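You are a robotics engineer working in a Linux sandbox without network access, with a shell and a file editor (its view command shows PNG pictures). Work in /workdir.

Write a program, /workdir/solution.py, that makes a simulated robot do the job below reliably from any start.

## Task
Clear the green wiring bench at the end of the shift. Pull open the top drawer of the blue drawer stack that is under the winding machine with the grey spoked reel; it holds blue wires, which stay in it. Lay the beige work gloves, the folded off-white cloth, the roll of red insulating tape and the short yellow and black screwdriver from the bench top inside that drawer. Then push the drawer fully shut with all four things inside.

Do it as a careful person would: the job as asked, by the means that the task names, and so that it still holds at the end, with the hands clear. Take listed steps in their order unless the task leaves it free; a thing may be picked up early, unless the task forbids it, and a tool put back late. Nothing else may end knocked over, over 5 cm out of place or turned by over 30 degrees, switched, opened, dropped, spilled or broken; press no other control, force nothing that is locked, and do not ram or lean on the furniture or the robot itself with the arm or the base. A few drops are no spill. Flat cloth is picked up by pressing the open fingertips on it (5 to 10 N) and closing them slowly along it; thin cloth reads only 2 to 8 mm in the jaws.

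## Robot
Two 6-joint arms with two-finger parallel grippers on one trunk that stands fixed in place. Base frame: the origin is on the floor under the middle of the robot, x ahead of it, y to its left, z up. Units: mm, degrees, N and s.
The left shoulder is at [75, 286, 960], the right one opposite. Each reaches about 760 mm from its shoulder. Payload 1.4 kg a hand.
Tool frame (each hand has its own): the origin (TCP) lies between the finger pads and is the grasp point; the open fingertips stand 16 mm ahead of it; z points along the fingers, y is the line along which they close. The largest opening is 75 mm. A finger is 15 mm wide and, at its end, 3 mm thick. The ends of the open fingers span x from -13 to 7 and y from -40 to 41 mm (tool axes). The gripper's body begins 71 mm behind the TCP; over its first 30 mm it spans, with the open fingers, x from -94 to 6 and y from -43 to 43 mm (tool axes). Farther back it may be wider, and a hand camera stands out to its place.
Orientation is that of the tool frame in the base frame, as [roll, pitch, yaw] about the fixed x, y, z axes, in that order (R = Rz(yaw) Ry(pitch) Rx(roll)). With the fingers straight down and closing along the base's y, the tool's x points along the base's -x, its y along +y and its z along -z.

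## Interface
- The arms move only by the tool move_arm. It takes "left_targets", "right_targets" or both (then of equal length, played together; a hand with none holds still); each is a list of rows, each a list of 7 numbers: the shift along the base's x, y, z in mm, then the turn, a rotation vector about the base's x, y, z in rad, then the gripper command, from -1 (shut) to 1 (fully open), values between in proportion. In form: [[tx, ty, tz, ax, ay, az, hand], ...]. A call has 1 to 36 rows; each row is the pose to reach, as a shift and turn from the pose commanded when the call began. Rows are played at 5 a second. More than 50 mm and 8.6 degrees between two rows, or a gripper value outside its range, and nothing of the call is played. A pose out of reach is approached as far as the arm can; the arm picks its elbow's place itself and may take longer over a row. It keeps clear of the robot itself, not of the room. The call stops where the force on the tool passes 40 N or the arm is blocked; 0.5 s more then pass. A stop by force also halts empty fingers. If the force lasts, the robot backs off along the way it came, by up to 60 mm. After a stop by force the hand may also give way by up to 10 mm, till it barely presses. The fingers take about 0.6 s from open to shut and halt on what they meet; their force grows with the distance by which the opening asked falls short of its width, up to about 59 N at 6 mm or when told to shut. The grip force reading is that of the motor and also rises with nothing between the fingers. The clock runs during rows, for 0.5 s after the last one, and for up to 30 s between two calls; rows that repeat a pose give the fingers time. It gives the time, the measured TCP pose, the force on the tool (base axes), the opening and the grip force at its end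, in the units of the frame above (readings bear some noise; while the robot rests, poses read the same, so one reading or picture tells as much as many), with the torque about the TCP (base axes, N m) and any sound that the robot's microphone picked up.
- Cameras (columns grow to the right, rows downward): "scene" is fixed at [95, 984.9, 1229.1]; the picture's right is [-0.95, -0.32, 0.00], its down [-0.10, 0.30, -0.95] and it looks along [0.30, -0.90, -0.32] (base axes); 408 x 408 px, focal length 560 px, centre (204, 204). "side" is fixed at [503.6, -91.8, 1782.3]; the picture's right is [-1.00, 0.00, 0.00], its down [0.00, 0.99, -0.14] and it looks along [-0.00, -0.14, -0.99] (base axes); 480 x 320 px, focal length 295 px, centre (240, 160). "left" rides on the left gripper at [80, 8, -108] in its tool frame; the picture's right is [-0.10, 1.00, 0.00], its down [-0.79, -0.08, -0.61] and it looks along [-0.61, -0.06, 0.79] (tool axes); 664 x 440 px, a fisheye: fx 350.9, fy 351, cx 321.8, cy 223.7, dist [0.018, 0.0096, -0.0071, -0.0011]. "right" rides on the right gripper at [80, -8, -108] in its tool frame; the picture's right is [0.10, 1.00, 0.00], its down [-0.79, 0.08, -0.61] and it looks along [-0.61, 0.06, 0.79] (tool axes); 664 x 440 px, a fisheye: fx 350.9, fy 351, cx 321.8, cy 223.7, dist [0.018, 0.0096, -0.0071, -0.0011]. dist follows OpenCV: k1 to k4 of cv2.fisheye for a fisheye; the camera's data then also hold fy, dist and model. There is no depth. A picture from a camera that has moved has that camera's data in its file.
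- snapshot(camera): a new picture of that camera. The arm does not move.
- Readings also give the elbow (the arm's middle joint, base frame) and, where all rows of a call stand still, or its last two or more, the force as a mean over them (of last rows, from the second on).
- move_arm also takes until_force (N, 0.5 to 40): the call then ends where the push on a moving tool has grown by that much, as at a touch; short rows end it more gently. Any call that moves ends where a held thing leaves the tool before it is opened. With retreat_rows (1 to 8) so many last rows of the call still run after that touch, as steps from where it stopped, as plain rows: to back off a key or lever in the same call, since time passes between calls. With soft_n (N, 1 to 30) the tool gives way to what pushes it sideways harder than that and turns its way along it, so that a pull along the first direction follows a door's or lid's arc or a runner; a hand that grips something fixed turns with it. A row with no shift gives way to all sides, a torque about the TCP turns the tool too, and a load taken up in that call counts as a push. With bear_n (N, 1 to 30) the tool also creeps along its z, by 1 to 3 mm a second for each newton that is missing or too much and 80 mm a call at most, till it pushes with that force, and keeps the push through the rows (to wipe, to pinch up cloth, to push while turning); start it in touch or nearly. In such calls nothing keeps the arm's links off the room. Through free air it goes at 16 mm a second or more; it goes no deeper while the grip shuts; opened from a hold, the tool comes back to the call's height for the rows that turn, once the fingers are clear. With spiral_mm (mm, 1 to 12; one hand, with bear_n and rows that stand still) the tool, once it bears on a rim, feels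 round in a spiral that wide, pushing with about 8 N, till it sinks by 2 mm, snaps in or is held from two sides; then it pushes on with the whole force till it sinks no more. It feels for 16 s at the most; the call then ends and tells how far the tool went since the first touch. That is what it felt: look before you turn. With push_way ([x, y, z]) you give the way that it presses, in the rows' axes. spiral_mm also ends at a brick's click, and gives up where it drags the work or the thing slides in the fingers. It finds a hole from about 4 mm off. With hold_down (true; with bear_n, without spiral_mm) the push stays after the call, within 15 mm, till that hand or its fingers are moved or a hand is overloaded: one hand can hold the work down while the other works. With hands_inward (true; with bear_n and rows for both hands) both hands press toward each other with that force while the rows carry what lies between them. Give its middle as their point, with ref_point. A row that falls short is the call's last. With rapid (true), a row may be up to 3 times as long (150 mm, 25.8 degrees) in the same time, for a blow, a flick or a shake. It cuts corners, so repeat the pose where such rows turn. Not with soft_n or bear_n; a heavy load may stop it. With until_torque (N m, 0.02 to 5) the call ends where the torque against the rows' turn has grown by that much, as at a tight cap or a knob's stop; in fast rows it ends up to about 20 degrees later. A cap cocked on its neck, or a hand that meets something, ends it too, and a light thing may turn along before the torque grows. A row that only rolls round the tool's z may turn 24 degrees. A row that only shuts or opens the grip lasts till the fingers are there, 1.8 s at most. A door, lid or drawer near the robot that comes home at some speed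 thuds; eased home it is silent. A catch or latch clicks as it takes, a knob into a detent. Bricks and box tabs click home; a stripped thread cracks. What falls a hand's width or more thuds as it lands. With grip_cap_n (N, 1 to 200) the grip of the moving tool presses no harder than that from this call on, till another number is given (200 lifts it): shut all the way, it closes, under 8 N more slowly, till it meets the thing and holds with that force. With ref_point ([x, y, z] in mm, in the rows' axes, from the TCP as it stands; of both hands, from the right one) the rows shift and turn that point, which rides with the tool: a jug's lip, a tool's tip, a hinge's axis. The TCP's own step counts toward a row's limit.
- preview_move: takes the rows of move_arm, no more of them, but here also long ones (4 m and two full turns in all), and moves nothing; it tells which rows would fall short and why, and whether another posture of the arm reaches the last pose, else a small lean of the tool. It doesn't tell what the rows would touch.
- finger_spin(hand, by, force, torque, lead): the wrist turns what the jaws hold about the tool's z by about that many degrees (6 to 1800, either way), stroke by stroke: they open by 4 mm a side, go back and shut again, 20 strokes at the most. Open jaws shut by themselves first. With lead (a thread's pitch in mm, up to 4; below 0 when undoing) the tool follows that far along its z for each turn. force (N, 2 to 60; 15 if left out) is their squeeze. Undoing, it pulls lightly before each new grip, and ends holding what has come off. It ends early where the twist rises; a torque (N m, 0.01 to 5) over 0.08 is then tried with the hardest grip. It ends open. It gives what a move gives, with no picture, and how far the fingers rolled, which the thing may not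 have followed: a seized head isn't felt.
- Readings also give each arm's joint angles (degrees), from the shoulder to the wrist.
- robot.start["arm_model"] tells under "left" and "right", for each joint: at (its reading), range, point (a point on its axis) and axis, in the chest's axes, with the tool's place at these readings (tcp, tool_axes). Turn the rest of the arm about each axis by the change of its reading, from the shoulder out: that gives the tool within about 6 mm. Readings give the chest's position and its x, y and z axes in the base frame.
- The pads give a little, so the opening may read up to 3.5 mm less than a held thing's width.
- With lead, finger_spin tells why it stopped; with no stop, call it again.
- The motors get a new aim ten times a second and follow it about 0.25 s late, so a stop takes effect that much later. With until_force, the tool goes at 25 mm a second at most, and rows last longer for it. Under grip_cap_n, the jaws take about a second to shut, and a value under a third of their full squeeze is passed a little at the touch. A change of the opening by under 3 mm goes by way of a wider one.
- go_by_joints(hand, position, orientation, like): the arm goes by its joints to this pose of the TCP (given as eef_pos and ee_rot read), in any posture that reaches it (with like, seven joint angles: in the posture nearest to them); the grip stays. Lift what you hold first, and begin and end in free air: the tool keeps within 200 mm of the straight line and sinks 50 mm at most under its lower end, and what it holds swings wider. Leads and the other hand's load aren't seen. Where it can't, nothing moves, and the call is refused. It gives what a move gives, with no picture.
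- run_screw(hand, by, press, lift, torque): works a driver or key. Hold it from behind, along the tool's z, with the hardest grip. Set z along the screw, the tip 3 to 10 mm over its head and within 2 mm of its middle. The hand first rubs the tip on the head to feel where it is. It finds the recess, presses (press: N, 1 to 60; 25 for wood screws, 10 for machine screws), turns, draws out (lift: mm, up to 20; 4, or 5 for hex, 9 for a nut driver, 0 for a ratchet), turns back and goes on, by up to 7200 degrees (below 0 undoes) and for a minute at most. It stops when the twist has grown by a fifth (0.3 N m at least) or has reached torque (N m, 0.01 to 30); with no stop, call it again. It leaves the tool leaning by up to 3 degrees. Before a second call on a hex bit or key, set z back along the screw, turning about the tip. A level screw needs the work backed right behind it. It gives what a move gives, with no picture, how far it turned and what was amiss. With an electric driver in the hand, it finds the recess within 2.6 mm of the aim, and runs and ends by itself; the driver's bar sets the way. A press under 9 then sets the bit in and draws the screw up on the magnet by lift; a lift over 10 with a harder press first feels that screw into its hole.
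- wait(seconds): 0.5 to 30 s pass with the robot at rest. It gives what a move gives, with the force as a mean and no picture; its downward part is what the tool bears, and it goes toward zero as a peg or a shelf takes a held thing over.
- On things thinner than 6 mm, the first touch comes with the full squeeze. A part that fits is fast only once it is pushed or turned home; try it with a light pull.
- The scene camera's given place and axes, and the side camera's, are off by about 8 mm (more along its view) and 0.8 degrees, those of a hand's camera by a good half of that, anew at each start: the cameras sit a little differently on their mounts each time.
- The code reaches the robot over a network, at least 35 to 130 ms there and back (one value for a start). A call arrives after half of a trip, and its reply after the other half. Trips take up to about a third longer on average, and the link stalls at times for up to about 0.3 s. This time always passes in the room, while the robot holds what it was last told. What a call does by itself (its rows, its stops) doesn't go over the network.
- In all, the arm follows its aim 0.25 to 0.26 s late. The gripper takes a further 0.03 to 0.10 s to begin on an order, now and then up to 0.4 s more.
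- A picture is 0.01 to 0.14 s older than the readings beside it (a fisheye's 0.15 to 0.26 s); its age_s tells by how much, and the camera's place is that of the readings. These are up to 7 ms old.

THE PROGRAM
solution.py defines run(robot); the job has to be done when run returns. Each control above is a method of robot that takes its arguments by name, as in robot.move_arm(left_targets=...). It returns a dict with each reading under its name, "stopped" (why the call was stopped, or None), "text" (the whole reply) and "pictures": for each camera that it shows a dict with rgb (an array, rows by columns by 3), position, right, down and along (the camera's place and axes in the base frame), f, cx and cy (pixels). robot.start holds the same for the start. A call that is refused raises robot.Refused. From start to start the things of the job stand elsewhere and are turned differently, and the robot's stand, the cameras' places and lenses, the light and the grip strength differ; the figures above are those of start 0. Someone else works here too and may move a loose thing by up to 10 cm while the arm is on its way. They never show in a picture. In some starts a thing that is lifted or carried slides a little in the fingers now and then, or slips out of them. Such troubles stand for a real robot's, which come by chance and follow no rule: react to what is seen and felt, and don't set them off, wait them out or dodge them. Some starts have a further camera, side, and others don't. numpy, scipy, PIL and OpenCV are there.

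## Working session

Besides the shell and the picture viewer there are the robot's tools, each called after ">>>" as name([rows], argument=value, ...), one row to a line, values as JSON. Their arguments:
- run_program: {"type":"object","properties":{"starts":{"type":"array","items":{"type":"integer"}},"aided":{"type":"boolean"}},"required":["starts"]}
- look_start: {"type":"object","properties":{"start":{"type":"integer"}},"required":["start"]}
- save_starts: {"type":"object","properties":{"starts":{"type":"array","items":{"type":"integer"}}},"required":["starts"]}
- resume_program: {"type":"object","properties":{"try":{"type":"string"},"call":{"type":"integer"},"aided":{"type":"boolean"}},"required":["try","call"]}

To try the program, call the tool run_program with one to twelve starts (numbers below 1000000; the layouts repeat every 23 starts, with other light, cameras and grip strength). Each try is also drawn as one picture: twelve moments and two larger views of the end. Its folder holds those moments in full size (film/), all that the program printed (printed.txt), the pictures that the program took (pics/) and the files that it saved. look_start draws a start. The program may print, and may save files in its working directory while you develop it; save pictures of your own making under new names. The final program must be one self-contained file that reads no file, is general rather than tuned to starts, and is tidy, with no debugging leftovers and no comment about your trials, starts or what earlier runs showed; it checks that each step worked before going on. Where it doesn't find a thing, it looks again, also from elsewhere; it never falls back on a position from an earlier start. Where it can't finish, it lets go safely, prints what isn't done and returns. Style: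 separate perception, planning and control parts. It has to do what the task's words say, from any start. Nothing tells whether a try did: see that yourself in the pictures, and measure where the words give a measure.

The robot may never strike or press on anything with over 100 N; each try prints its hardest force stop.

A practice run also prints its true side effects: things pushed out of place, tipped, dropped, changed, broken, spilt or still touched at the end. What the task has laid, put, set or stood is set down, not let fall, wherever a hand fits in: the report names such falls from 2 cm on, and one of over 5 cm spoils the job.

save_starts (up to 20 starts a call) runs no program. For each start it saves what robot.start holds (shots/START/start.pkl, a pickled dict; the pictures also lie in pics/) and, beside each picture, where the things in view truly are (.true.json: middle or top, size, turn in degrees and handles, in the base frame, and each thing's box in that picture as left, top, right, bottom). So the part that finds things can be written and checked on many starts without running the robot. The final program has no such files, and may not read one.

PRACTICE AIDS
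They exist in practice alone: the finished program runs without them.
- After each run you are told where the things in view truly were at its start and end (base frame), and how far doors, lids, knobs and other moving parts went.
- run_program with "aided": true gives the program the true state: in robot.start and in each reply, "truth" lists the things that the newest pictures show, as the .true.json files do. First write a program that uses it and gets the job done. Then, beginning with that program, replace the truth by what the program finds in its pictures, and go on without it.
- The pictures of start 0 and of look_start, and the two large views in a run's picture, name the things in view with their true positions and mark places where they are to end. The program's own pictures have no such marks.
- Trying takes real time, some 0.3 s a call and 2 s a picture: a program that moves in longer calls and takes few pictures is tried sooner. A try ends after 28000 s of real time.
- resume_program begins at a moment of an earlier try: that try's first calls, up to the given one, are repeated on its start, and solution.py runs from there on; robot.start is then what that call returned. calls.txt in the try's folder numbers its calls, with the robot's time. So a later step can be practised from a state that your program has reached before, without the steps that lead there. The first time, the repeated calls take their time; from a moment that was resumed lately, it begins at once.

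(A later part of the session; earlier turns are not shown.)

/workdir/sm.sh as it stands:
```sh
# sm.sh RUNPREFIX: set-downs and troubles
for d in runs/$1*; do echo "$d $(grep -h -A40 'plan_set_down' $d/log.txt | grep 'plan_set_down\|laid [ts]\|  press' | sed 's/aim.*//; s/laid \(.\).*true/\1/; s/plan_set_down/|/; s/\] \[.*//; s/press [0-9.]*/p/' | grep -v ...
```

>>> run_program(starts=[98,104,117,110,164,123,92,112], aided=true)

```text
start 98: the program ran to its end; ended at 388 s after 238 calls; force stops 1, the hardest at 40 N; side effects: none; picture: runs/022_start98/film.png
truly, at the start (base frame, mm): blue wire drawer middle [803.0, -181.0, 641.0], slid to 0.0 (shut 0.0, open 400.0); work gloves middle [521.0, -263.0, 813.0], turned 45.0 degrees; wiping cloth middle [566.0, -538.0, 803.0], its own corners [[565.0, -631.0, 801.0], [570.0, -627.0, 803.0], [567.0, -625.0, 804.0], [562.0, -625.0, 806.0]], 27% lying open; insulating tape middle [790.0, -52.0, 809.0], turned -33.0 degrees; stubby screwdriver middle [343.0, -442.0, 816.0], turned -135.0 degrees
truly, at the end (base frame, mm): blue wire drawer middle [803.0, -180.0, 641.0], slid to 0.5 (shut 0.0, open 400.0); work gloves middle [929.0, -230.0, 632.0], turned 38.0 degrees; wiping cloth middle [860.0, -213.0, 639.0], its own corners [[893.0, -249.0, 663.0], [894.0, -254.0, 660.0], [881.0, -284.0, 656.0], [876.0, -287.0, 656.0]], 21% lying open; insulating tape middle [745.0, -317.0, 614.0], turned -74.0 degrees; stubby screwdriver middle [815.0, -374.0, 619.0], turned -53.0 degrees; terminal crimper crimp button middle [305.0, -687.0, 1035.0], slid to -0.0 (shut 0.0, open 4.0); terminal crimper power switch middle [351.0, -634.0, 1030.0], turned to 0.0 degrees (shut 0.0, open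 90.0); terminal crimper ram middle [380.0, -706.0, 925.0], slid to -0.0 (shut 0.0, open 22.0); motor wire middle [12.0, -788.0, 807.0], turned -135.0 degrees; motor wire middle [34.0, -808.0, 807.0], turned -132.0 degrees; motor wire middle [54.0, -828.0, 807.0], turned -137.0 degrees; wire tray middle [42.0, -820.0, 807.0], turned -135.0 degrees; motor wire middle [75.0, -853.0, 807.0], turned -138.0 degrees
truly, parts that move: blue wire drawer slides from 0 (shut) to 400 (open) mm: 0 at the start, 0 to 373.7 on the way, 0.5 at the end; terminal crimper crimp button slides from 0 (shut) to 4 (open) mm: -0 at the start, -0 to -0 on the way, -0 at the end; terminal crimper power switch turns from 0 (shut) to 90 (open) degrees: 0 at the start, 0 to 0 on the way, 0 at the end; terminal crimper ram slides from 0 (shut) to 22 (open) mm: -0 at the start, -0 to -0 on the way, -0 at the end; lead coiler zero button slides from 0 (shut) to 4 (open) mm: -0 at the start, -0 to -0 on the way, -0 at the end; gland drawer slides from 0 (shut) to 400 (open) mm: 0 at the start, 0 to 0 on the way, 0 at the end; bearing heater power switch turns from 0 (shut) to 90 (open) degrees: 0 at the start, 0 to 0 on the way, 0 at the end; lead coiler crank turns from 0 (shut) to 360 (open) degrees: 0 at the start, 0 to 0 on the way, 0 at the end
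the screwdriver has moved
! #233 377s l n2 d=[-0.  -2.9  0. ] p=[-28.  -14.6 688.1] F=[-0.  -0.3  0.9] o=11.2 g=31 stopped in row 2 (left hand): the force on the tool passed its limit at 40 N (the readings
The bench is cleared and the drawer is shut.
clock 388.4 calls 238

start 104: the program ran to its end; ended at 406 s after 228 calls; force stops 0; side effects: none; picture: runs/022_start104/film.png
truly, at the start (base frame, mm): blue wire drawer middle [803.0, -110.0, 641.0], slid to 0.0 (shut 0.0, open 400.0); work gloves middle [521.0, -192.0, 813.0], turned 45.0 degrees; wiping cloth middle [566.0, -467.0, 803.0], its own corners [[565.0, -560.0, 801.0], [570.0, -556.0, 803.0], [567.0, -554.0, 804.0], [562.0, -554.0, 806.0]], 27% lying open; insulating tape middle [716.0, -43.0, 809.0], turned -60.0 degrees; stubby screwdriver middle [337.0, -386.0, 816.0], turned 168.0 degrees; terminal crimper power switch middle [351.0, -564.0, 1030.0], turned to 0.0 degrees (shut 0.0, open 90.0)
truly, at the end (base frame, mm): blue wire drawer middle [803.0, -110.0, 641.0], slid to 0.4 (shut 0.0, open 400.0); work gloves middle [940.0, -151.0, 632.0], turned 34.0 degrees; wiping cloth middle [838.0, -166.0, 642.0], its own corners [[807.0, -148.0, 606.0], [808.0, -156.0, 607.0], [798.0, -152.0, 606.0], [793.0, -161.0, 606.0]], 18% lying open; insulating tape middle [769.0, -197.0, 617.0], turned -34.0 degrees; stubby screwdriver middle [820.0, -270.0, 621.0], turned -28.0 degrees; terminal crimper crimp button middle [305.0, -617.0, 1035.0], slid to -0.0 (shut 0.0, open 4.0); terminal crimper power switch middle [351.0, -564.0, 1030.0], turned to 0.0 degrees (shut 0.0, open 90.0); motor wire middle [12.0, -717.0, 807.0], turned -135.0 degrees; motor wire middle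 [34.0, -738.0, 807.0], turned -132.0 degrees; terminal crimper ram middle [380.0, -635.0, 925.0], slid to -0.0 (shut 0.0, open 22.0); motor wire middle [54.0, -758.0, 807.0], turned -137.0 degrees; wire tray middle [42.0, -750.0, 807.0], turned -135.0 degrees; motor wire middle [75.0, -782.0, 807.0], turned -138.0 degrees; fume extractor power switch middle [189.0, -910.0, 858.0], turned to 0.0 degrees (shut 0.0, open 90.0)
truly, parts that move: blue wire drawer slides from 0 (shut) to 400 (open) mm: 0 at the start, 0 to 375.7 on the way, 0.4 at the end; terminal crimper power switch turns from 0 (shut) to 90 (open) degrees: 0 at the start, 0 to 0 on the way, 0 at the end; terminal crimper crimp button slides from 0 (shut) to 4 (open) mm: -0 at the start, -0 to -0 on the way, -0 at the end; terminal crimper ram slides from 0 (shut) to 22 (open) mm: -0 at the start, -0 to -0 on the way, -0 at the end; lead coiler zero button slides from 0 (shut) to 4 (open) mm: -0 at the start, -0 to -0 on the way, -0 at the end; gland drawer slides from 0 (shut) to 400 (open) mm: 0 at the start, 0 to 0 on the way, 0 at the end; bearing heater power switch turns from 0 (shut) to 90 (open) degrees: 0 at the start, 0 to 0 on the way, 0 at the end; fume extractor power switch turns from 0 (shut) to 90 (open) degrees: 0 at the start, 0 to 0 on the way, 0 at the end
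the gloves seem to have moved
! #220 392s l n2 d=[-0.  -2.9  0. ] p=[  8.5 -12.5 691.4] F=[-4.9 15.1  8.2] o=11.6 g=26  heard:thud
The bench is cleared and the drawer is shut.
clock 406.4 calls 228

start 117: the program ran to its end; ended at 499 s after 281 calls; force stops 0; side effects: none; picture: runs/022_start117/film.png
truly, at the start (base frame, mm): blue wire drawer middle [746.0, 190.0, 641.0], slid to 0.0 (shut 0.0, open 400.0); work gloves middle [604.0, -67.0, 813.0], turned 90.0 degrees; wiping cloth middle [830.0, -230.0, 803.0], its own corners [[896.0, -296.0, 801.0], [897.0, -290.0, 803.0], [893.0, -291.0, 804.0], [889.0, -295.0, 806.0]], 27% lying open; insulating tape middle [610.0, 212.0, 809.0], turned -60.0 degrees; stubby screwdriver middle [628.0, -319.0, 816.0], turned 124.0 degrees
truly, at the end (base frame, mm): blue wire drawer middle [746.0, 190.0, 641.0], slid to 0.0 (shut 0.0, open 400.0); work gloves middle [879.0, 243.0, 632.0], turned 88.0 degrees; wiping cloth middle [866.0, 190.0, 657.0], its own corners [[856.0, 195.0, 649.0], [884.0, 184.0, 656.0], [890.0, 167.0, 654.0], [927.0, 156.0, 650.0]], 22% lying open; insulating tape middle [802.0, 35.0, 614.0], turned -151.0 degrees; stubby screwdriver middle [822.0, 77.0, 621.0], turned 149.0 degrees
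truly, parts that move: blue wire drawer slides from 0 (shut) to 400 (open) mm: 0 at the start, 0 to 387.1 on the way, 0 at the end; lead coiler zero button slides from 0 (shut) to 4 (open) mm: -0 at the start, -0 to -0 on the way, -0 at the end; gland drawer slides from 0 (shut) to 400 (open) mm: 0 at the start, 0 to 0 on the way, 0 at the end; bearing heater power switch turns from 0 (shut) to 90 (open) degrees: 0 at the start, 0 to 0 on the way, 0 at the end; solder drawer slides from 0 (shut) to 400 (open) mm: 0 at the start, 0 to 0 on the way, 0 at the end; bearing heater start button slides from 0 (shut) to 4 (open) mm: -0 at the start, -0 to -0 on the way, -0 at the end; lead coiler crank turns from 0 (shut) to 360 (open) degrees: 0 at the start, 0 to 0 on the way, 0 at the end; terminal crimper power switch turns from 0 (shut) to 90 (open) degrees: 0 at the start, 0 to 0 on the way, 0 at the end
the cloth is out of reach
the tape has moved
! #273 485s l n2 d=[-0. -3. -0.] p=[ -1.2  -2.1 701.5] F=[0.8 8.7 6. ] o=10.8 g=28  heard:thud
The bench is cleared and the drawer is shut.
clock 499.2 calls 281

start 110: the program ran to its end; ended at 527 s after 315 calls; force stops 0; side effects: none; picture: runs/022_start110/film.png
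truly, at the start (base frame, mm): blue wire drawer middle [746.0, 190.0, 641.0], slid to 0.0 (shut 0.0, open 400.0); work gloves middle [604.0, -67.0, 813.0], turned 90.0 degrees; wiping cloth middle [830.0, -230.0, 803.0], its own corners [[896.0, -296.0, 801.0], [897.0, -290.0, 803.0], [893.0, -291.0, 804.0], [889.0, -295.0, 806.0]], 27% lying open; insulating tape middle [626.0, 182.0, 809.0], turned -154.0 degrees; stubby screwdriver middle [587.0, -339.0, 816.0], turned 180.0 degrees
truly, at the end (base frame, mm): blue wire drawer middle [746.0, 190.0, 641.0], slid to 0.0 (shut 0.0, open 400.0); work gloves middle [861.0, 254.0, 632.0], turned 91.0 degrees; wiping cloth middle [824.0, 172.0, 646.0], its own corners [[839.0, 254.0, 650.0], [865.0, 206.0, 659.0], [865.0, 190.0, 655.0], [851.0, 184.0, 652.0]], 17% lying open; insulating tape middle [794.0, 19.0, 614.0], turned 147.0 degrees; stubby screwdriver middle [873.0, 57.0, 621.0], turned 167.0 degrees
truly, parts that move: blue wire drawer slides from 0 (shut) to 400 (open) mm: 0 at the start, 0 to 374.7 on the way, 0 at the end; lead coiler zero button slides from 0 (shut) to 4 (open) mm: -0 at the start, -0 to -0 on the way, -0 at the end; gland drawer slides from 0 (shut) to 400 (open) mm: 0 at the start, 0 to 0 on the way, 0 at the end; bearing heater power switch turns from 0 (shut) to 90 (open) degrees: 0 at the start, 0 to 0 on the way, 0 at the end; solder drawer slides from 0 (shut) to 400 (open) mm: 0 at the start, 0 to 0 on the way, 0 at the end; bearing heater start button slides from 0 (shut) to 4 (open) mm: -0 at the start, -0 to -0 on the way, -0 at the end; lead coiler crank turns from 0 (shut) to 360 (open) degrees: 0 at the start, 0 to 0 on the way, 0 at the end; terminal crimper power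 switch turns from 0 (shut) to 90 (open) degrees: 0 at the start, 0 to 0 on the way, 0 at the end
! #210 364s r n6 d=[-0.  -0.  60.2] p=[-526.9  -66.1  859. ] F=[-0.7 -8.4  0.4] o=11.5 g=0 stopped in row 6 (right hand): the held thing left the tool; the commanded pose is now the
the screwdriver slipped from the fingers
The bench is cleared and the drawer is shut.
clock 527.4 calls 315

start 164: the program ran to its end; ended at 358 s after 200 calls; force stops 0; side effects: none; picture: runs/022_start164/film.png
truly, at the start (base frame, mm): blue wire drawer middle [661.0, -252.0, 641.0], slid to 0.0 (shut 0.0, open 400.0); work gloves middle [380.0, -334.0, 813.0], turned 45.0 degrees; wiping cloth middle [424.0, -609.0, 803.0], its own corners [[424.0, -702.0, 801.0], [429.0, -698.0, 803.0], [425.0, -695.0, 804.0], [420.0, -696.0, 806.0]], 27% lying open; insulating tape middle [624.0, -151.0, 809.0], turned 13.0 degrees; stubby screwdriver middle [284.0, -525.0, 816.0], turned 2.0 degrees; terminal crimper power switch middle [210.0, -705.0, 1030.0], turned to 0.0 degrees (shut 0.0, open 90.0); lead coiler zero button middle [652.0, -313.0, 870.0], slid to -0.0 (shut 0.0, open 4.0); terminal crimper ram middle [239.0, -776.0, 925.0], slid to -0.0 (shut 0.0, open 22.0)
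truly, at the end (base frame, mm): blue wire drawer middle [661.0, -252.0, 641.0], slid to -0.0 (shut 0.0, open 400.0); work gloves middle [760.0, -345.0, 632.0], turned 38.0 degrees; wiping cloth middle [689.0, -263.0, 624.0], its own corners [[624.0, -350.0, 606.0], [642.0, -206.0, 606.0], [763.0, -274.0, 637.0], [656.0, -299.0, 606.0]], 26% lying open; insulating tape middle [820.0, -149.0, 614.0], turned 42.0 degrees; stubby screwdriver middle [578.0, -394.0, 621.0], turned -78.0 degrees; terminal crimper power switch middle [210.0, -705.0, 1030.0], turned to 0.0 degrees (shut 0.0, open 90.0); terminal crimper crimp button middle [164.0, -758.0, 1035.0], slid to -0.0 (shut 0.0, open 4.0); terminal crimper ram middle [239.0, -776.0, 925.0], slid to -0.0 (shut 0.0, open 22.0)
truly, parts that move: blue wire drawer slides from 0 (shut) to 400 (open) mm: 0 at the start, 0 to 346.2 on the way, -0 at the end; terminal crimper power switch turns from 0 (shut) to 90 (open) degrees: 0 at the start, 0 to 0 on the way, 0 at the end; lead coiler zero button slides from 0 (shut) to 4 (open) mm: -0 at the start, -0 to -0 on the way, -0 at the end; terminal crimper ram slides from 0 (shut) to 22 (open) mm: -0 at the start, -0 to -0 on the way, -0 at the end; gland drawer slides from 0 (shut) to 400 (open) mm: 0 at the start, 0 to 0 on the way, 0 at the end; bearing heater power switch turns from 0 (shut) to 90 (open) degrees: 0 at the start, 0 to 0 on the way, 0 at the end; bearing heater start button slides from 0 (shut) to 4 (open) mm: -0 at the start, -0 to -0 on the way, -0 at the end; solder drawer slides from 0 (shut) to 400 (open) mm: 0 at the start, 0 to 0 on the way, 0 at the end
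! #17 39s l n3 d=[0. 0. 0.] p=[ 43.3 344.5 703.7] F=[0.8 0.1 1.8] o=34.9 g=0  left hand out of reach, approached as far as the arm can:row 1 (row 1: the arm can't take that pose from this posture
the screwdriver has moved
The bench is cleared and the drawer is shut.
clock 357.5 calls 200

start 123: the program ran to its end; ended at 347 s after 199 calls; force stops 0; side effects: none; picture: runs/022_start123/film.png
truly, at the start (base frame, mm): blue wire drawer middle [661.0, -322.0, 641.0], slid to 0.0 (shut 0.0, open 400.0); work gloves middle [379.0, -404.0, 813.0], turned 45.0 degrees; wiping cloth middle [424.0, -679.0, 803.0], its own corners [[424.0, -772.0, 801.0], [429.0, -768.0, 803.0], [425.0, -766.0, 804.0], [420.0, -766.0, 806.0]], 27% lying open; insulating tape middle [616.0, -257.0, 809.0], turned -109.0 degrees; stubby screwdriver middle [198.0, -567.0, 816.0], turned 22.0 degrees; lead coiler zero button middle [652.0, -383.0, 870.0], slid to -0.0 (shut 0.0, open 4.0); terminal crimper power switch middle [210.0, -776.0, 1030.0], turned to 0.0 degrees (shut 0.0, open 90.0)
truly, at the end (base frame, mm): blue wire drawer middle [661.0, -321.0, 641.0], slid to 1.0 (shut 0.0, open 400.0); work gloves middle [767.0, -396.0, 632.0], turned 45.0 degrees; wiping cloth middle [732.0, -337.0, 632.0], its own corners [[639.0, -366.0, 606.0], [659.0, -352.0, 606.0], [667.0, -367.0, 606.0], [699.0, -396.0, 607.0]], 23% lying open; insulating tape middle [808.0, -208.0, 614.0], turned -53.0 degrees; stubby screwdriver middle [579.0, -443.0, 621.0], turned 42.0 degrees; terminal crimper power switch middle [210.0, -776.0, 1030.0], turned to 0.0 degrees (shut 0.0, open 90.0); terminal crimper crimp button middle [164.0, -829.0, 1035.0], slid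 to -0.0 (shut 0.0, open 4.0); terminal crimper ram middle [239.0, -847.0, 925.0], slid to -0.0 (shut 0.0, open 22.0)
truly, parts that move: blue wire drawer slides from 0 (shut) to 400 (open) mm: 0 at the start, 0 to 353 on the way, 1 at the end; lead coiler zero button slides from 0 (shut) to 4 (open) mm: -0 at the start, -0 to -0 on the way, -0 at the end; terminal crimper power switch turns from 0 (shut) to 90 (open) degrees: 0 at the start, 0 to 0 on the way, 0 at the end; terminal crimper crimp button slides from 0 (shut) to 4 (open) mm: -0 at the start, -0 to -0 on the way, -0 at the end; terminal crimper ram slides from 0 (shut) to 22 (open) mm: -0 at the start, -0 to -0 on the way, -0 at the end; gland drawer slides from 0 (shut) to 400 (open) mm: 0 at the start, 0 to 0 on the way, 0 at the end; bearing heater power switch turns from 0 (shut) to 90 (open) degrees: 0 at the start, 0 to 0 on the way, 0 at the end; bearing heater start button slides from 0 (shut) to 4 (open) mm: -0 at the start, -0 to -0 on the way, -0 at the end
! #192 332s l n2 d=[-0.  -3.1  0. ] p=[ 25.9  -8.5 712.2] F=[ 1.3 15.3  9.1] o=11.4 g=29  heard:thud
The bench is cleared and the drawer is shut.
clock 346.5 calls 199

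start 92: the program ran to its end; ended at 386 s after 228 calls; force stops 0; side effects: none; picture: runs/022_start92/film.png
truly, at the start (base frame, mm): blue wire drawer middle [768.0, -145.0, 641.0], slid to 0.0 (shut 0.0, open 400.0); work gloves middle [486.0, -227.0, 813.0], turned 45.0 degrees; wiping cloth middle [530.0, -502.0, 803.0], its own corners [[530.0, -595.0, 801.0], [535.0, -592.0, 803.0], [532.0, -589.0, 804.0], [526.0, -589.0, 806.0]], 27% lying open; insulating tape middle [696.0, -55.0, 809.0], turned 153.0 degrees; stubby screwdriver middle [305.0, -414.0, 816.0], turned 177.0 degrees; terminal crimper power switch middle [316.0, -599.0, 1030.0], turned to 0.0 degrees (shut 0.0, open 90.0)
truly, at the end (base frame, mm): blue wire drawer middle [767.0, -145.0, 641.0], slid to 0.9 (shut 0.0, open 400.0); work gloves middle [899.0, -184.0, 632.0], turned 42.0 degrees; wiping cloth middle [803.0, -183.0, 639.0], its own corners [[772.0, -130.0, 606.0], [849.0, -181.0, 646.0], [797.0, -189.0, 606.0], [799.0, -147.0, 606.0]], 22% lying open; insulating tape middle [721.0, -275.0, 614.0], turned 109.0 degrees; stubby screwdriver middle [772.0, -348.0, 621.0], turned -44.0 degrees; terminal crimper crimp button middle [270.0, -652.0, 1035.0], slid to -0.0 (shut 0.0, open 4.0); terminal crimper power switch middle [316.0, -599.0, 1030.0], turned to 0.0 degrees (shut 0.0, open 90.0); terminal crimper ram middle [345.0, -670.0, 925.0], slid to -0.0 (shut 0.0, open 22.0); motor wire middle [-23.0, -752.0, 807.0], turned -135.0 degrees; motor wire middle [-1.0, -773.0, 807.0], turned -132.0 degrees; motor wire middle [19.0, -793.0, 807.0], turned -137.0 degrees; wire tray middle [7.0, -785.0, 807.0], turned -135.0 degrees; motor wire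 middle [40.0, -817.0, 807.0], turned -138.0 degrees; fume extractor power switch middle [154.0, -946.0, 858.0], turned to 0.0 degrees (shut 0.0, open 90.0)
truly, parts that move: blue wire drawer slides from 0 (shut) to 400 (open) mm: 0 at the start, 0 to 373.8 on the way, 0.9 at the end; terminal crimper power switch turns from 0 (shut) to 90 (open) degrees: 0 at the start, 0 to 0 on the way, 0 at the end; terminal crimper crimp button slides from 0 (shut) to 4 (open) mm: -0 at the start, -0 to -0 on the way, -0 at the end; terminal crimper ram slides from 0 (shut) to 22 (open) mm: -0 at the start, -0 to -0 on the way, -0 at the end; lead coiler zero button slides from 0 (shut) to 4 (open) mm: -0 at the start, -0 to -0 on the way, -0 at the end; gland drawer slides from 0 (shut) to 400 (open) mm: 0 at the start, 0 to 0 on the way, 0 at the end; bearing heater power switch turns from 0 (shut) to 90 (open) degrees: 0 at the start, 0 to 0 on the way, 0 at the end; lead coiler crank turns from 0 (shut) to 360 (open) degrees: 0 at the start, 0 to 0 on the way, 0 at the end
! #220 372s l n2 d=[-0.  -2.9  0. ] p=[  2.5  -9.2 689.6] F=[-3.5 14.8  8.3] o=10.8 g=28  heard:thud
The bench is cleared and the drawer is shut.
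clock 386.2 calls 228

start 112: the program ran to its end; ended at 368 s after 226 calls; force stops 0; side effects: none; picture: runs/022_start112/film.png
truly, at the start (base frame, mm): blue wire drawer middle [732.0, -322.0, 641.0], slid to 0.0 (shut 0.0, open 400.0); work gloves middle [450.0, -404.0, 813.0], turned 45.0 degrees; wiping cloth middle [495.0, -679.0, 803.0], its own corners [[494.0, -772.0, 801.0], [499.0, -768.0, 803.0], [496.0, -766.0, 804.0], [491.0, -766.0, 806.0]], 27% lying open; insulating tape middle [730.0, -246.0, 809.0], turned -21.0 degrees; stubby screwdriver middle [260.0, -604.0, 816.0], turned -140.0 degrees
truly, at the end (base frame, mm): blue wire drawer middle [732.0, -322.0, 641.0], slid to 0.0 (shut 0.0, open 400.0); work gloves middle [891.0, -383.0, 632.0], turned 41.0 degrees; wiping cloth middle [852.0, -337.0, 637.0], its own corners [[896.0, -336.0, 644.0], [919.0, -348.0, 650.0], [937.0, -344.0, 651.0], [938.0, -345.0, 658.0]], 22% lying open; insulating tape middle [693.0, -443.0, 614.0], turned -71.0 degrees; stubby screwdriver middle [735.0, -525.0, 621.0], turned -71.0 degrees; terminal crimper power switch middle [281.0, -776.0, 1030.0], turned to 0.0 degrees (shut 0.0, open 90.0); terminal crimper ram middle [310.0, -847.0, 925.0], slid to -0.0 (shut 0.0, open 22.0)
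truly, parts that move: blue wire drawer slides from 0 (shut) to 400 (open) mm: 0 at the start, 0 to 377.1 on the way, 0 at the end; terminal crimper power switch turns from 0 (shut) to 90 (open) degrees: 0 at the start, 0 to 0 on the way, 0 at the end; terminal crimper ram slides from 0 (shut) to 22 (open) mm: -0 at the start, -0 to -0 on the way, -0 at the end; lead coiler zero button slides from 0 (shut) to 4 (open) mm: -0 at the start, -0 to -0 on the way, -0 at the end; gland drawer slides from 0 (shut) to 400 (open) mm: 0 at the start, 0 to 0 on the way, 0 at the end; solder drawer slides from 0 (shut) to 400 (open) mm: 0 at the start, 0 to 0 on the way, 0 at the end; terminal crimper crimp button slides from 0 (shut) to 4 (open) mm: -0 at the start, -0 to -0 on the way, -0 at the end; lead coiler crank turns from 0 (shut) to 360 (open) degrees: 0 at the start, 0 to 0 on the way, 0 at the end
! #218 352s r n2 d=[ 0. -3. -0.] p=[ 36.8  -3.2 695.9] F=[-8.   6.5  5.3] o=12.0 g=32  heard:thud
The bench is cleared and the drawer is shut.
clock 368.4 calls 226
```

```bash
cd /workdir; sh sm.sh 022; tail -32 runs/022_start98/log.txt | sed 's/  */ /g; s/\. / /g' | cut -c1-150 | head -28; grep -h -B8 "slipped from" runs/022_start110/log.txt runs/021_start83/log.txt runs/020_start84/log.txt | grep "press\|grip\|sight\|#" | sed 's/  */ /g; s/\. / /g' | cut -c1-110
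```

```text
022_start104  | 30 >20 s21 [-90 120 622 30 p [-80 118 625] t [-88 119 617 ] tilt 6 [604.0, 630] | 26 >-77 s17 [-110 60 629 15 p [-103 59 629] s [-100 35 621 ] tilt 0 [605.0, 638]
022_start110  | 2 >-65 s160 [-150 120 622 75 p [-160 109 622] t [-171 112 614.] tilt 0 [605.0, 624] | 5 >75 s28 [-130 30 627 15 p [-124 19 620] s [-133 32 621.] tilt 0 [605.0, 638]
022_start112  | 8 >-50 s160 [-110 120 621 0 p [-108 115 620] t [-108 105 614 ] tilt 0 [605.0, 624] | 1 >-120 s98 [-130 45 630 30 p [-127 40 627] s [-140 12 621 ] tilt 0 [605.0, 638]
022_start117  | 0 >-75 s156 [-130 120 622 75 p [-135 114 616] t [-148 113 614.] tilt 0 [605.0, 624] | 10 >60 s46 [-110 90 624 30 p [-106 88 645] s [-113 96 621.] tilt 0 [605.0, 638]
022_start123  | 6 >56 s53 [170 105 628 75 p [177 101 626] t [185 111 614 ] tilt 0 [605.0, 624] | 4 >0 s107 [-170 105 625 90 p [-171 107 624] s [-143 108 621 ] tilt 0 [605.0, 638]
022_start164  | 6 >31 s25 [170 90 637 90 p [182 87 630] t [184 92 614 ] tilt 0 [605.0, 624] | 5 >-121 s131 [-150 105 627 30 p [-148 106 629] s [-160 89 621 ] tilt 0 [605.0, 638]
022_start92  | 10 >-45 s49 [-130 120 621 15 p [-128 117 621] t [-132 104 614 ] tilt 0 [605.0, 624] | 4 >-90 s34 [-130 45 629 0 p [-125 44 632] s [-140 11 621 ] tilt 0 [605.0, 638]
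022_start98  | 6 >-45 s60 [-130 120 622 15 p [-126 116 619] t [-129 105 614 ] tilt 0 [605.0, 624] | 3 >-108 s31 [-130 45 633 15 p [-124 45 637] s [-128 13 619 ] tilt 78 [593.0, 646]
 #211 349s l n6 d=[ 1.3 6.4 -71.2] p=[-45.9 390.6 718.7] F=[-1.6 0.3 4.6] o=49.1 g=0 
 #212 350s l n1 d=[ 1.3 0.2 -1.5] p=[-44.1 388.7 718.1] F=[ 1.8 -0.3 4.2] o=49.1 g=0 
 look 27 #213 l at [-47 390 727.] fits [ 76 185] d [ 0.3 -0.1 0.4] [-2.4 0.2 -4 ] sum [-0.6 -5 -2.9] [-3.2 0.9 9 ] drawn 366.4 373.5
 #214 351s l n3 d=[ 6.4 -10.4 -11.5] p=[-37.2 379.2 706.1] F=[0.2 1.8 3.4] o=49.1 g=0 
 #215 353s l n3 d=[ 5.3 -12 -18.1] p=[-32.7 367.5 688.5] F=[1.1 0.6 2 ] o=49.1 g=0 
 #216 356s l n5 d=[0 0 0.] p=[-31.5 365.7 688.7] F=[0.3 0.5 2.2] o=11.7 g=32 
 grip handle 11.7
 #217 362s l n25 d=[ 1.3 -333.8 -3.7] p=[-28 34 687.2] F=[-0.2 6.3 2.4] o=11.4 g=31 
 #218 362s l n2 d=[-0 -9.7 0.1] p=[-28 25.8 686.7] F=[-4.5 12.2 8.7] o=11.4 g=31 
 #219 364s l n2 d=[-0 -2.9 0 ] p=[-28 22.1 687.1] F=[-2.5 9.4 5.4] o=11.4 g=31 
 #220 364s l n2 d=[-0 -2.9 0 ] p=[-28.2 18.8 687.3] F=[-1.3 9.5 6.3] o=11.2 g=31 
 #221 365s l n2 d=[-0 -2.9 0 ] p=[-28.3 15.9 687.1] F=[-2.1 9.2 5.2] o=11.2 g=30 
 #222 366s l n2 d=[-0 -2.9 0 ] p=[-28 13.8 687.1] F=[-2.1 9.8 5.8] o=11.4 g=31 
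 #223 367s l n2 d=[-0 -2.9 0 ] p=[-28.2 10.2 687.3] F=[-2.3 9.3 5.2] o=11.2 g=32 
 #224 368s l n2 d=[-0 -2.9 0 ] p=[-28.1 6.4 687.1] F=[-3 11 6.3] o=11.2 g=30 
 #225 369s l n2 d=[-0 -2.9 0 ] p=[-28 4 687.2] F=[-2.5 8.3 5.7] o=11.2 g=32 
 #226 370s l n2 d=[-0 -2.9 0 ] p=[-28.1 0.8 687.2] F=[-1.5 10.6 7.1] o=11.2 g=31 
 #227 371s l n2 d=[-0 -2.9 0 ] p=[-28.1 -0.8 687.4] F=[-2.5 10.2 6 ] o=11.2 g=31 
 #228 372s l n2 d=[-0 -2.9 0 ] p=[-27.9 -4.2 687.4] F=[-2 10 6.9] o=11.2 g=31 
 #229 373s l n2 d=[-0 -2.9 0 ] p=[-27.8 -7.3 687.5] F=[-2.5 9.8 5.2] o=11.2 g=31 
 #230 374s l n2 d=[-0 -2.9 0 ] p=[-28 -9.5 687.8] F=[-0.8 7.9 3.6] o=11.2 g=31 
 #231 375s l n2 d=[-0 -2.9 0 ] p=[-27.7 -14.3 687.9] F=[-1 6.2 2.2] o=11.2 g=31 
 #232 376s l n2 d=[-0 -2.9 0 ] p=[-28 -14.6 687.2] F=[-5.6 20.2 9.9] o=11.2 g=30 
! #233 377s l n2 d=[-0 -2.9 0 ] p=[-28 -14.6 688.1] F=[-0 -0.3 0.9] o=11.2 g=31 stopped in row 2 (left hand): the force on the tool passed its limit a
 press 1.0 [-31.6 -19 701.8] aim [-31.6 -19 701.8]
 #234 378s l n1 d=[ 0 1 -0.] p=[-27.7 -14.4 687.8] F=[-0.3 3.7 1.8] o=11.2 g=31 
 #235 380s l n3 d=[0 0 0.] p=[-27.1 -14.4 687.7] F=[ 0.7 -0.1 -0.7] o=35.2 g=0 
 #236 381s l n4 d=[-14 48.9 21.9] p=[-43 38.2 700.2] F=[ 2.9 -6.3 -6.3] o=35.2 g=0 
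 #205 356s r n1 d=[-0.2 0.2 -7 ] p=[-526.6 -69.4 821.7] F=[0.9 4.5 1.5] o=57.9 g=0 
 #206 357s r n1 d=[-0.1 -0.6 -7 ] p=[-526.5 -71 815.6] F=[-0.1 2.3 1.3] o=57.9 g=0 
 #207 358s r n1 d=[-0.2 0.2 -7 ] p=[-526.9 -71.5 813.6] F=[-0.1 -6.8 3.9] o=57.9 g=0 
 press 6.0 [-529.7 -70.9 816.6] aim [-529.7 -70 803.4]
 #208 359s r n1 d=[-0 -0 8.] p=[-526.8 -71.4 813.8] F=[0.9 3 1.4] o=57.9 g=0 
 #209 361s r n5 d=[0 0 0.] p=[-527.5 -70.7 813.8] F=[0.2 1.5 1.3] o=34.9 g=26 
 grip screwdriver 34.9
! #210 364s r n6 d=[-0 -0 60.2] p=[-526.9 -66.1 859 ] F=[-0.7 -8.4 0.4] o=11.5 g=0 stopped in row 6 (right han
 #158 289s r n1 d=[-0.1 -0.2 -7 ] p=[-529.9 -92.9 822 ] F=[ 0.6 -0.5 2.5] o=58.0 g=0 
 #159 290s r n1 d=[ 0.2 0 -7 ] p=[-529.6 -92.8 816 ] F=[-0.1 3 6.6] o=58.0 g=0 
 #160 290s r n1 d=[ 0 -0 -7.] p=[-529.7 -93.1 815.6] F=[-1.4 6.1 12.7] o=57.6 g=0 
 press 8.4 [-531.5 -92.5 814.1] aim [-531.3 -92.2 803.1]
 #161 291s r n1 d=[-0 0 10.5] p=[-529.6 -92.7 816.3] F=[ 0.8 -1.3 -0.2] o=58.0 g=0 
 #162 294s r n5 d=[0 0 0.] p=[-529.4 -92.8 816.4] F=[-0.5 0.6 0.1] o=33.9 g=26 
 grip screwdriver 33.9
! #163 297s r n6 d=[-0 0.1 60.3] p=[-529.9 -89.2 874.6] F=[ 0.6 -2 -0.5] o=5.1 g=0 stopped in row 6 (right han
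 #126 226s r n1 d=[-0 0.3 -7 ] p=[-474.2 -127.5 835.1] F=[-0.2 -0.6 2.2] o=58.1 g=0 
 #127 227s r n1 d=[ 0 0.3 -7 ] p=[-474 -127.9 829.9] F=[ 0.6 -3.6 4.4] o=58.1 g=0 
 #128 228s r n1 d=[-0.1 0.5 -7 ] p=[-473.7 -128 829.3] F=[-0.5 -0.7 5.3] o=58.1 g=0 
 press 9.7 [-473 -130.3 823.7] aim [-473.5 -129.2 796 ]
 #129 228s r n1 d=[-0 0 11.6] p=[-473.8 -128 830.4] F=[-0.3 -3.3 2.6] o=58.1 g=0 
 #130 231s r n5 d=[0 0 0.] p=[-474.3 -127.5 828.8] F=[ 0.1 -1 1 ] o=35.0 g=24 
 grip screwdriver 35.0
! #131 234s r n6 d=[ 0 -0 59.7] p=[-473.4 -122.8 871.5] F=[ 1.5 9 -1.1] o=5.1 g=0 stopped in row 6 (right hand
```

```bash
cd /workdir; ls; cat mk.sh; wc -l src/*.py
```

```text
cam.py
dv.py
e1.py
e2.py
e3.py
e4.py
e5.py
e6.py
e7.py
f.sed
fake.py
kin.py
lg.sh
mk.sh
mont.py
ov.py
pics
pr.sh
runs
shots
sm.sh
solution.py
src
src_013
src_015
src_016
src_020
src_021
src_022
src_old1
src_old2
src_old3
start0
sub.py
t1.py
t10.py
t11.py
t12.py
t13.py
t14.py
t15.py
t16.py
t17.py
t18.py
t19.py
t2.py
t20.py
t21.py
t22.py
t23.py
t24.py
t25.py
t26.py
t27.py
t28.py
t29.py
t3.py
t30.py
t31.py
t32.py
t33.py
t34.py
t35.py
t36.py
t37.py
t38.py
t39.py
t4.py
t40.py
t41.py
t42.py
t43.py
t44.py
t45.py
t46.py
t47.py
t48.py
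t5.py
t6.py
t7.py
t8.py
t9.py
tab.py
v
vw.py
cat src/a_head.py src/a2_model.py src/b1_picture.py src/b2_bench.py src/b3_things.py src/b4_eyes.py src/c_plan.py src/c2_moves.py src/d_control.py src/e_job.py $1 > solution.py
    66 src/a2_model.py
   151 src/a_head.py
   242 src/b1_picture.py
    83 src/b2_bench.py
   232 src/b3_things.py
    42 src/b4_eyes.py
   332 src/c2_moves.py
   209 src/c_plan.py
   164 src/d_control.py
   471 src/e_job.py
   104 src/x_dev.py
    16 src/y_reopen.py
  2112 total
```

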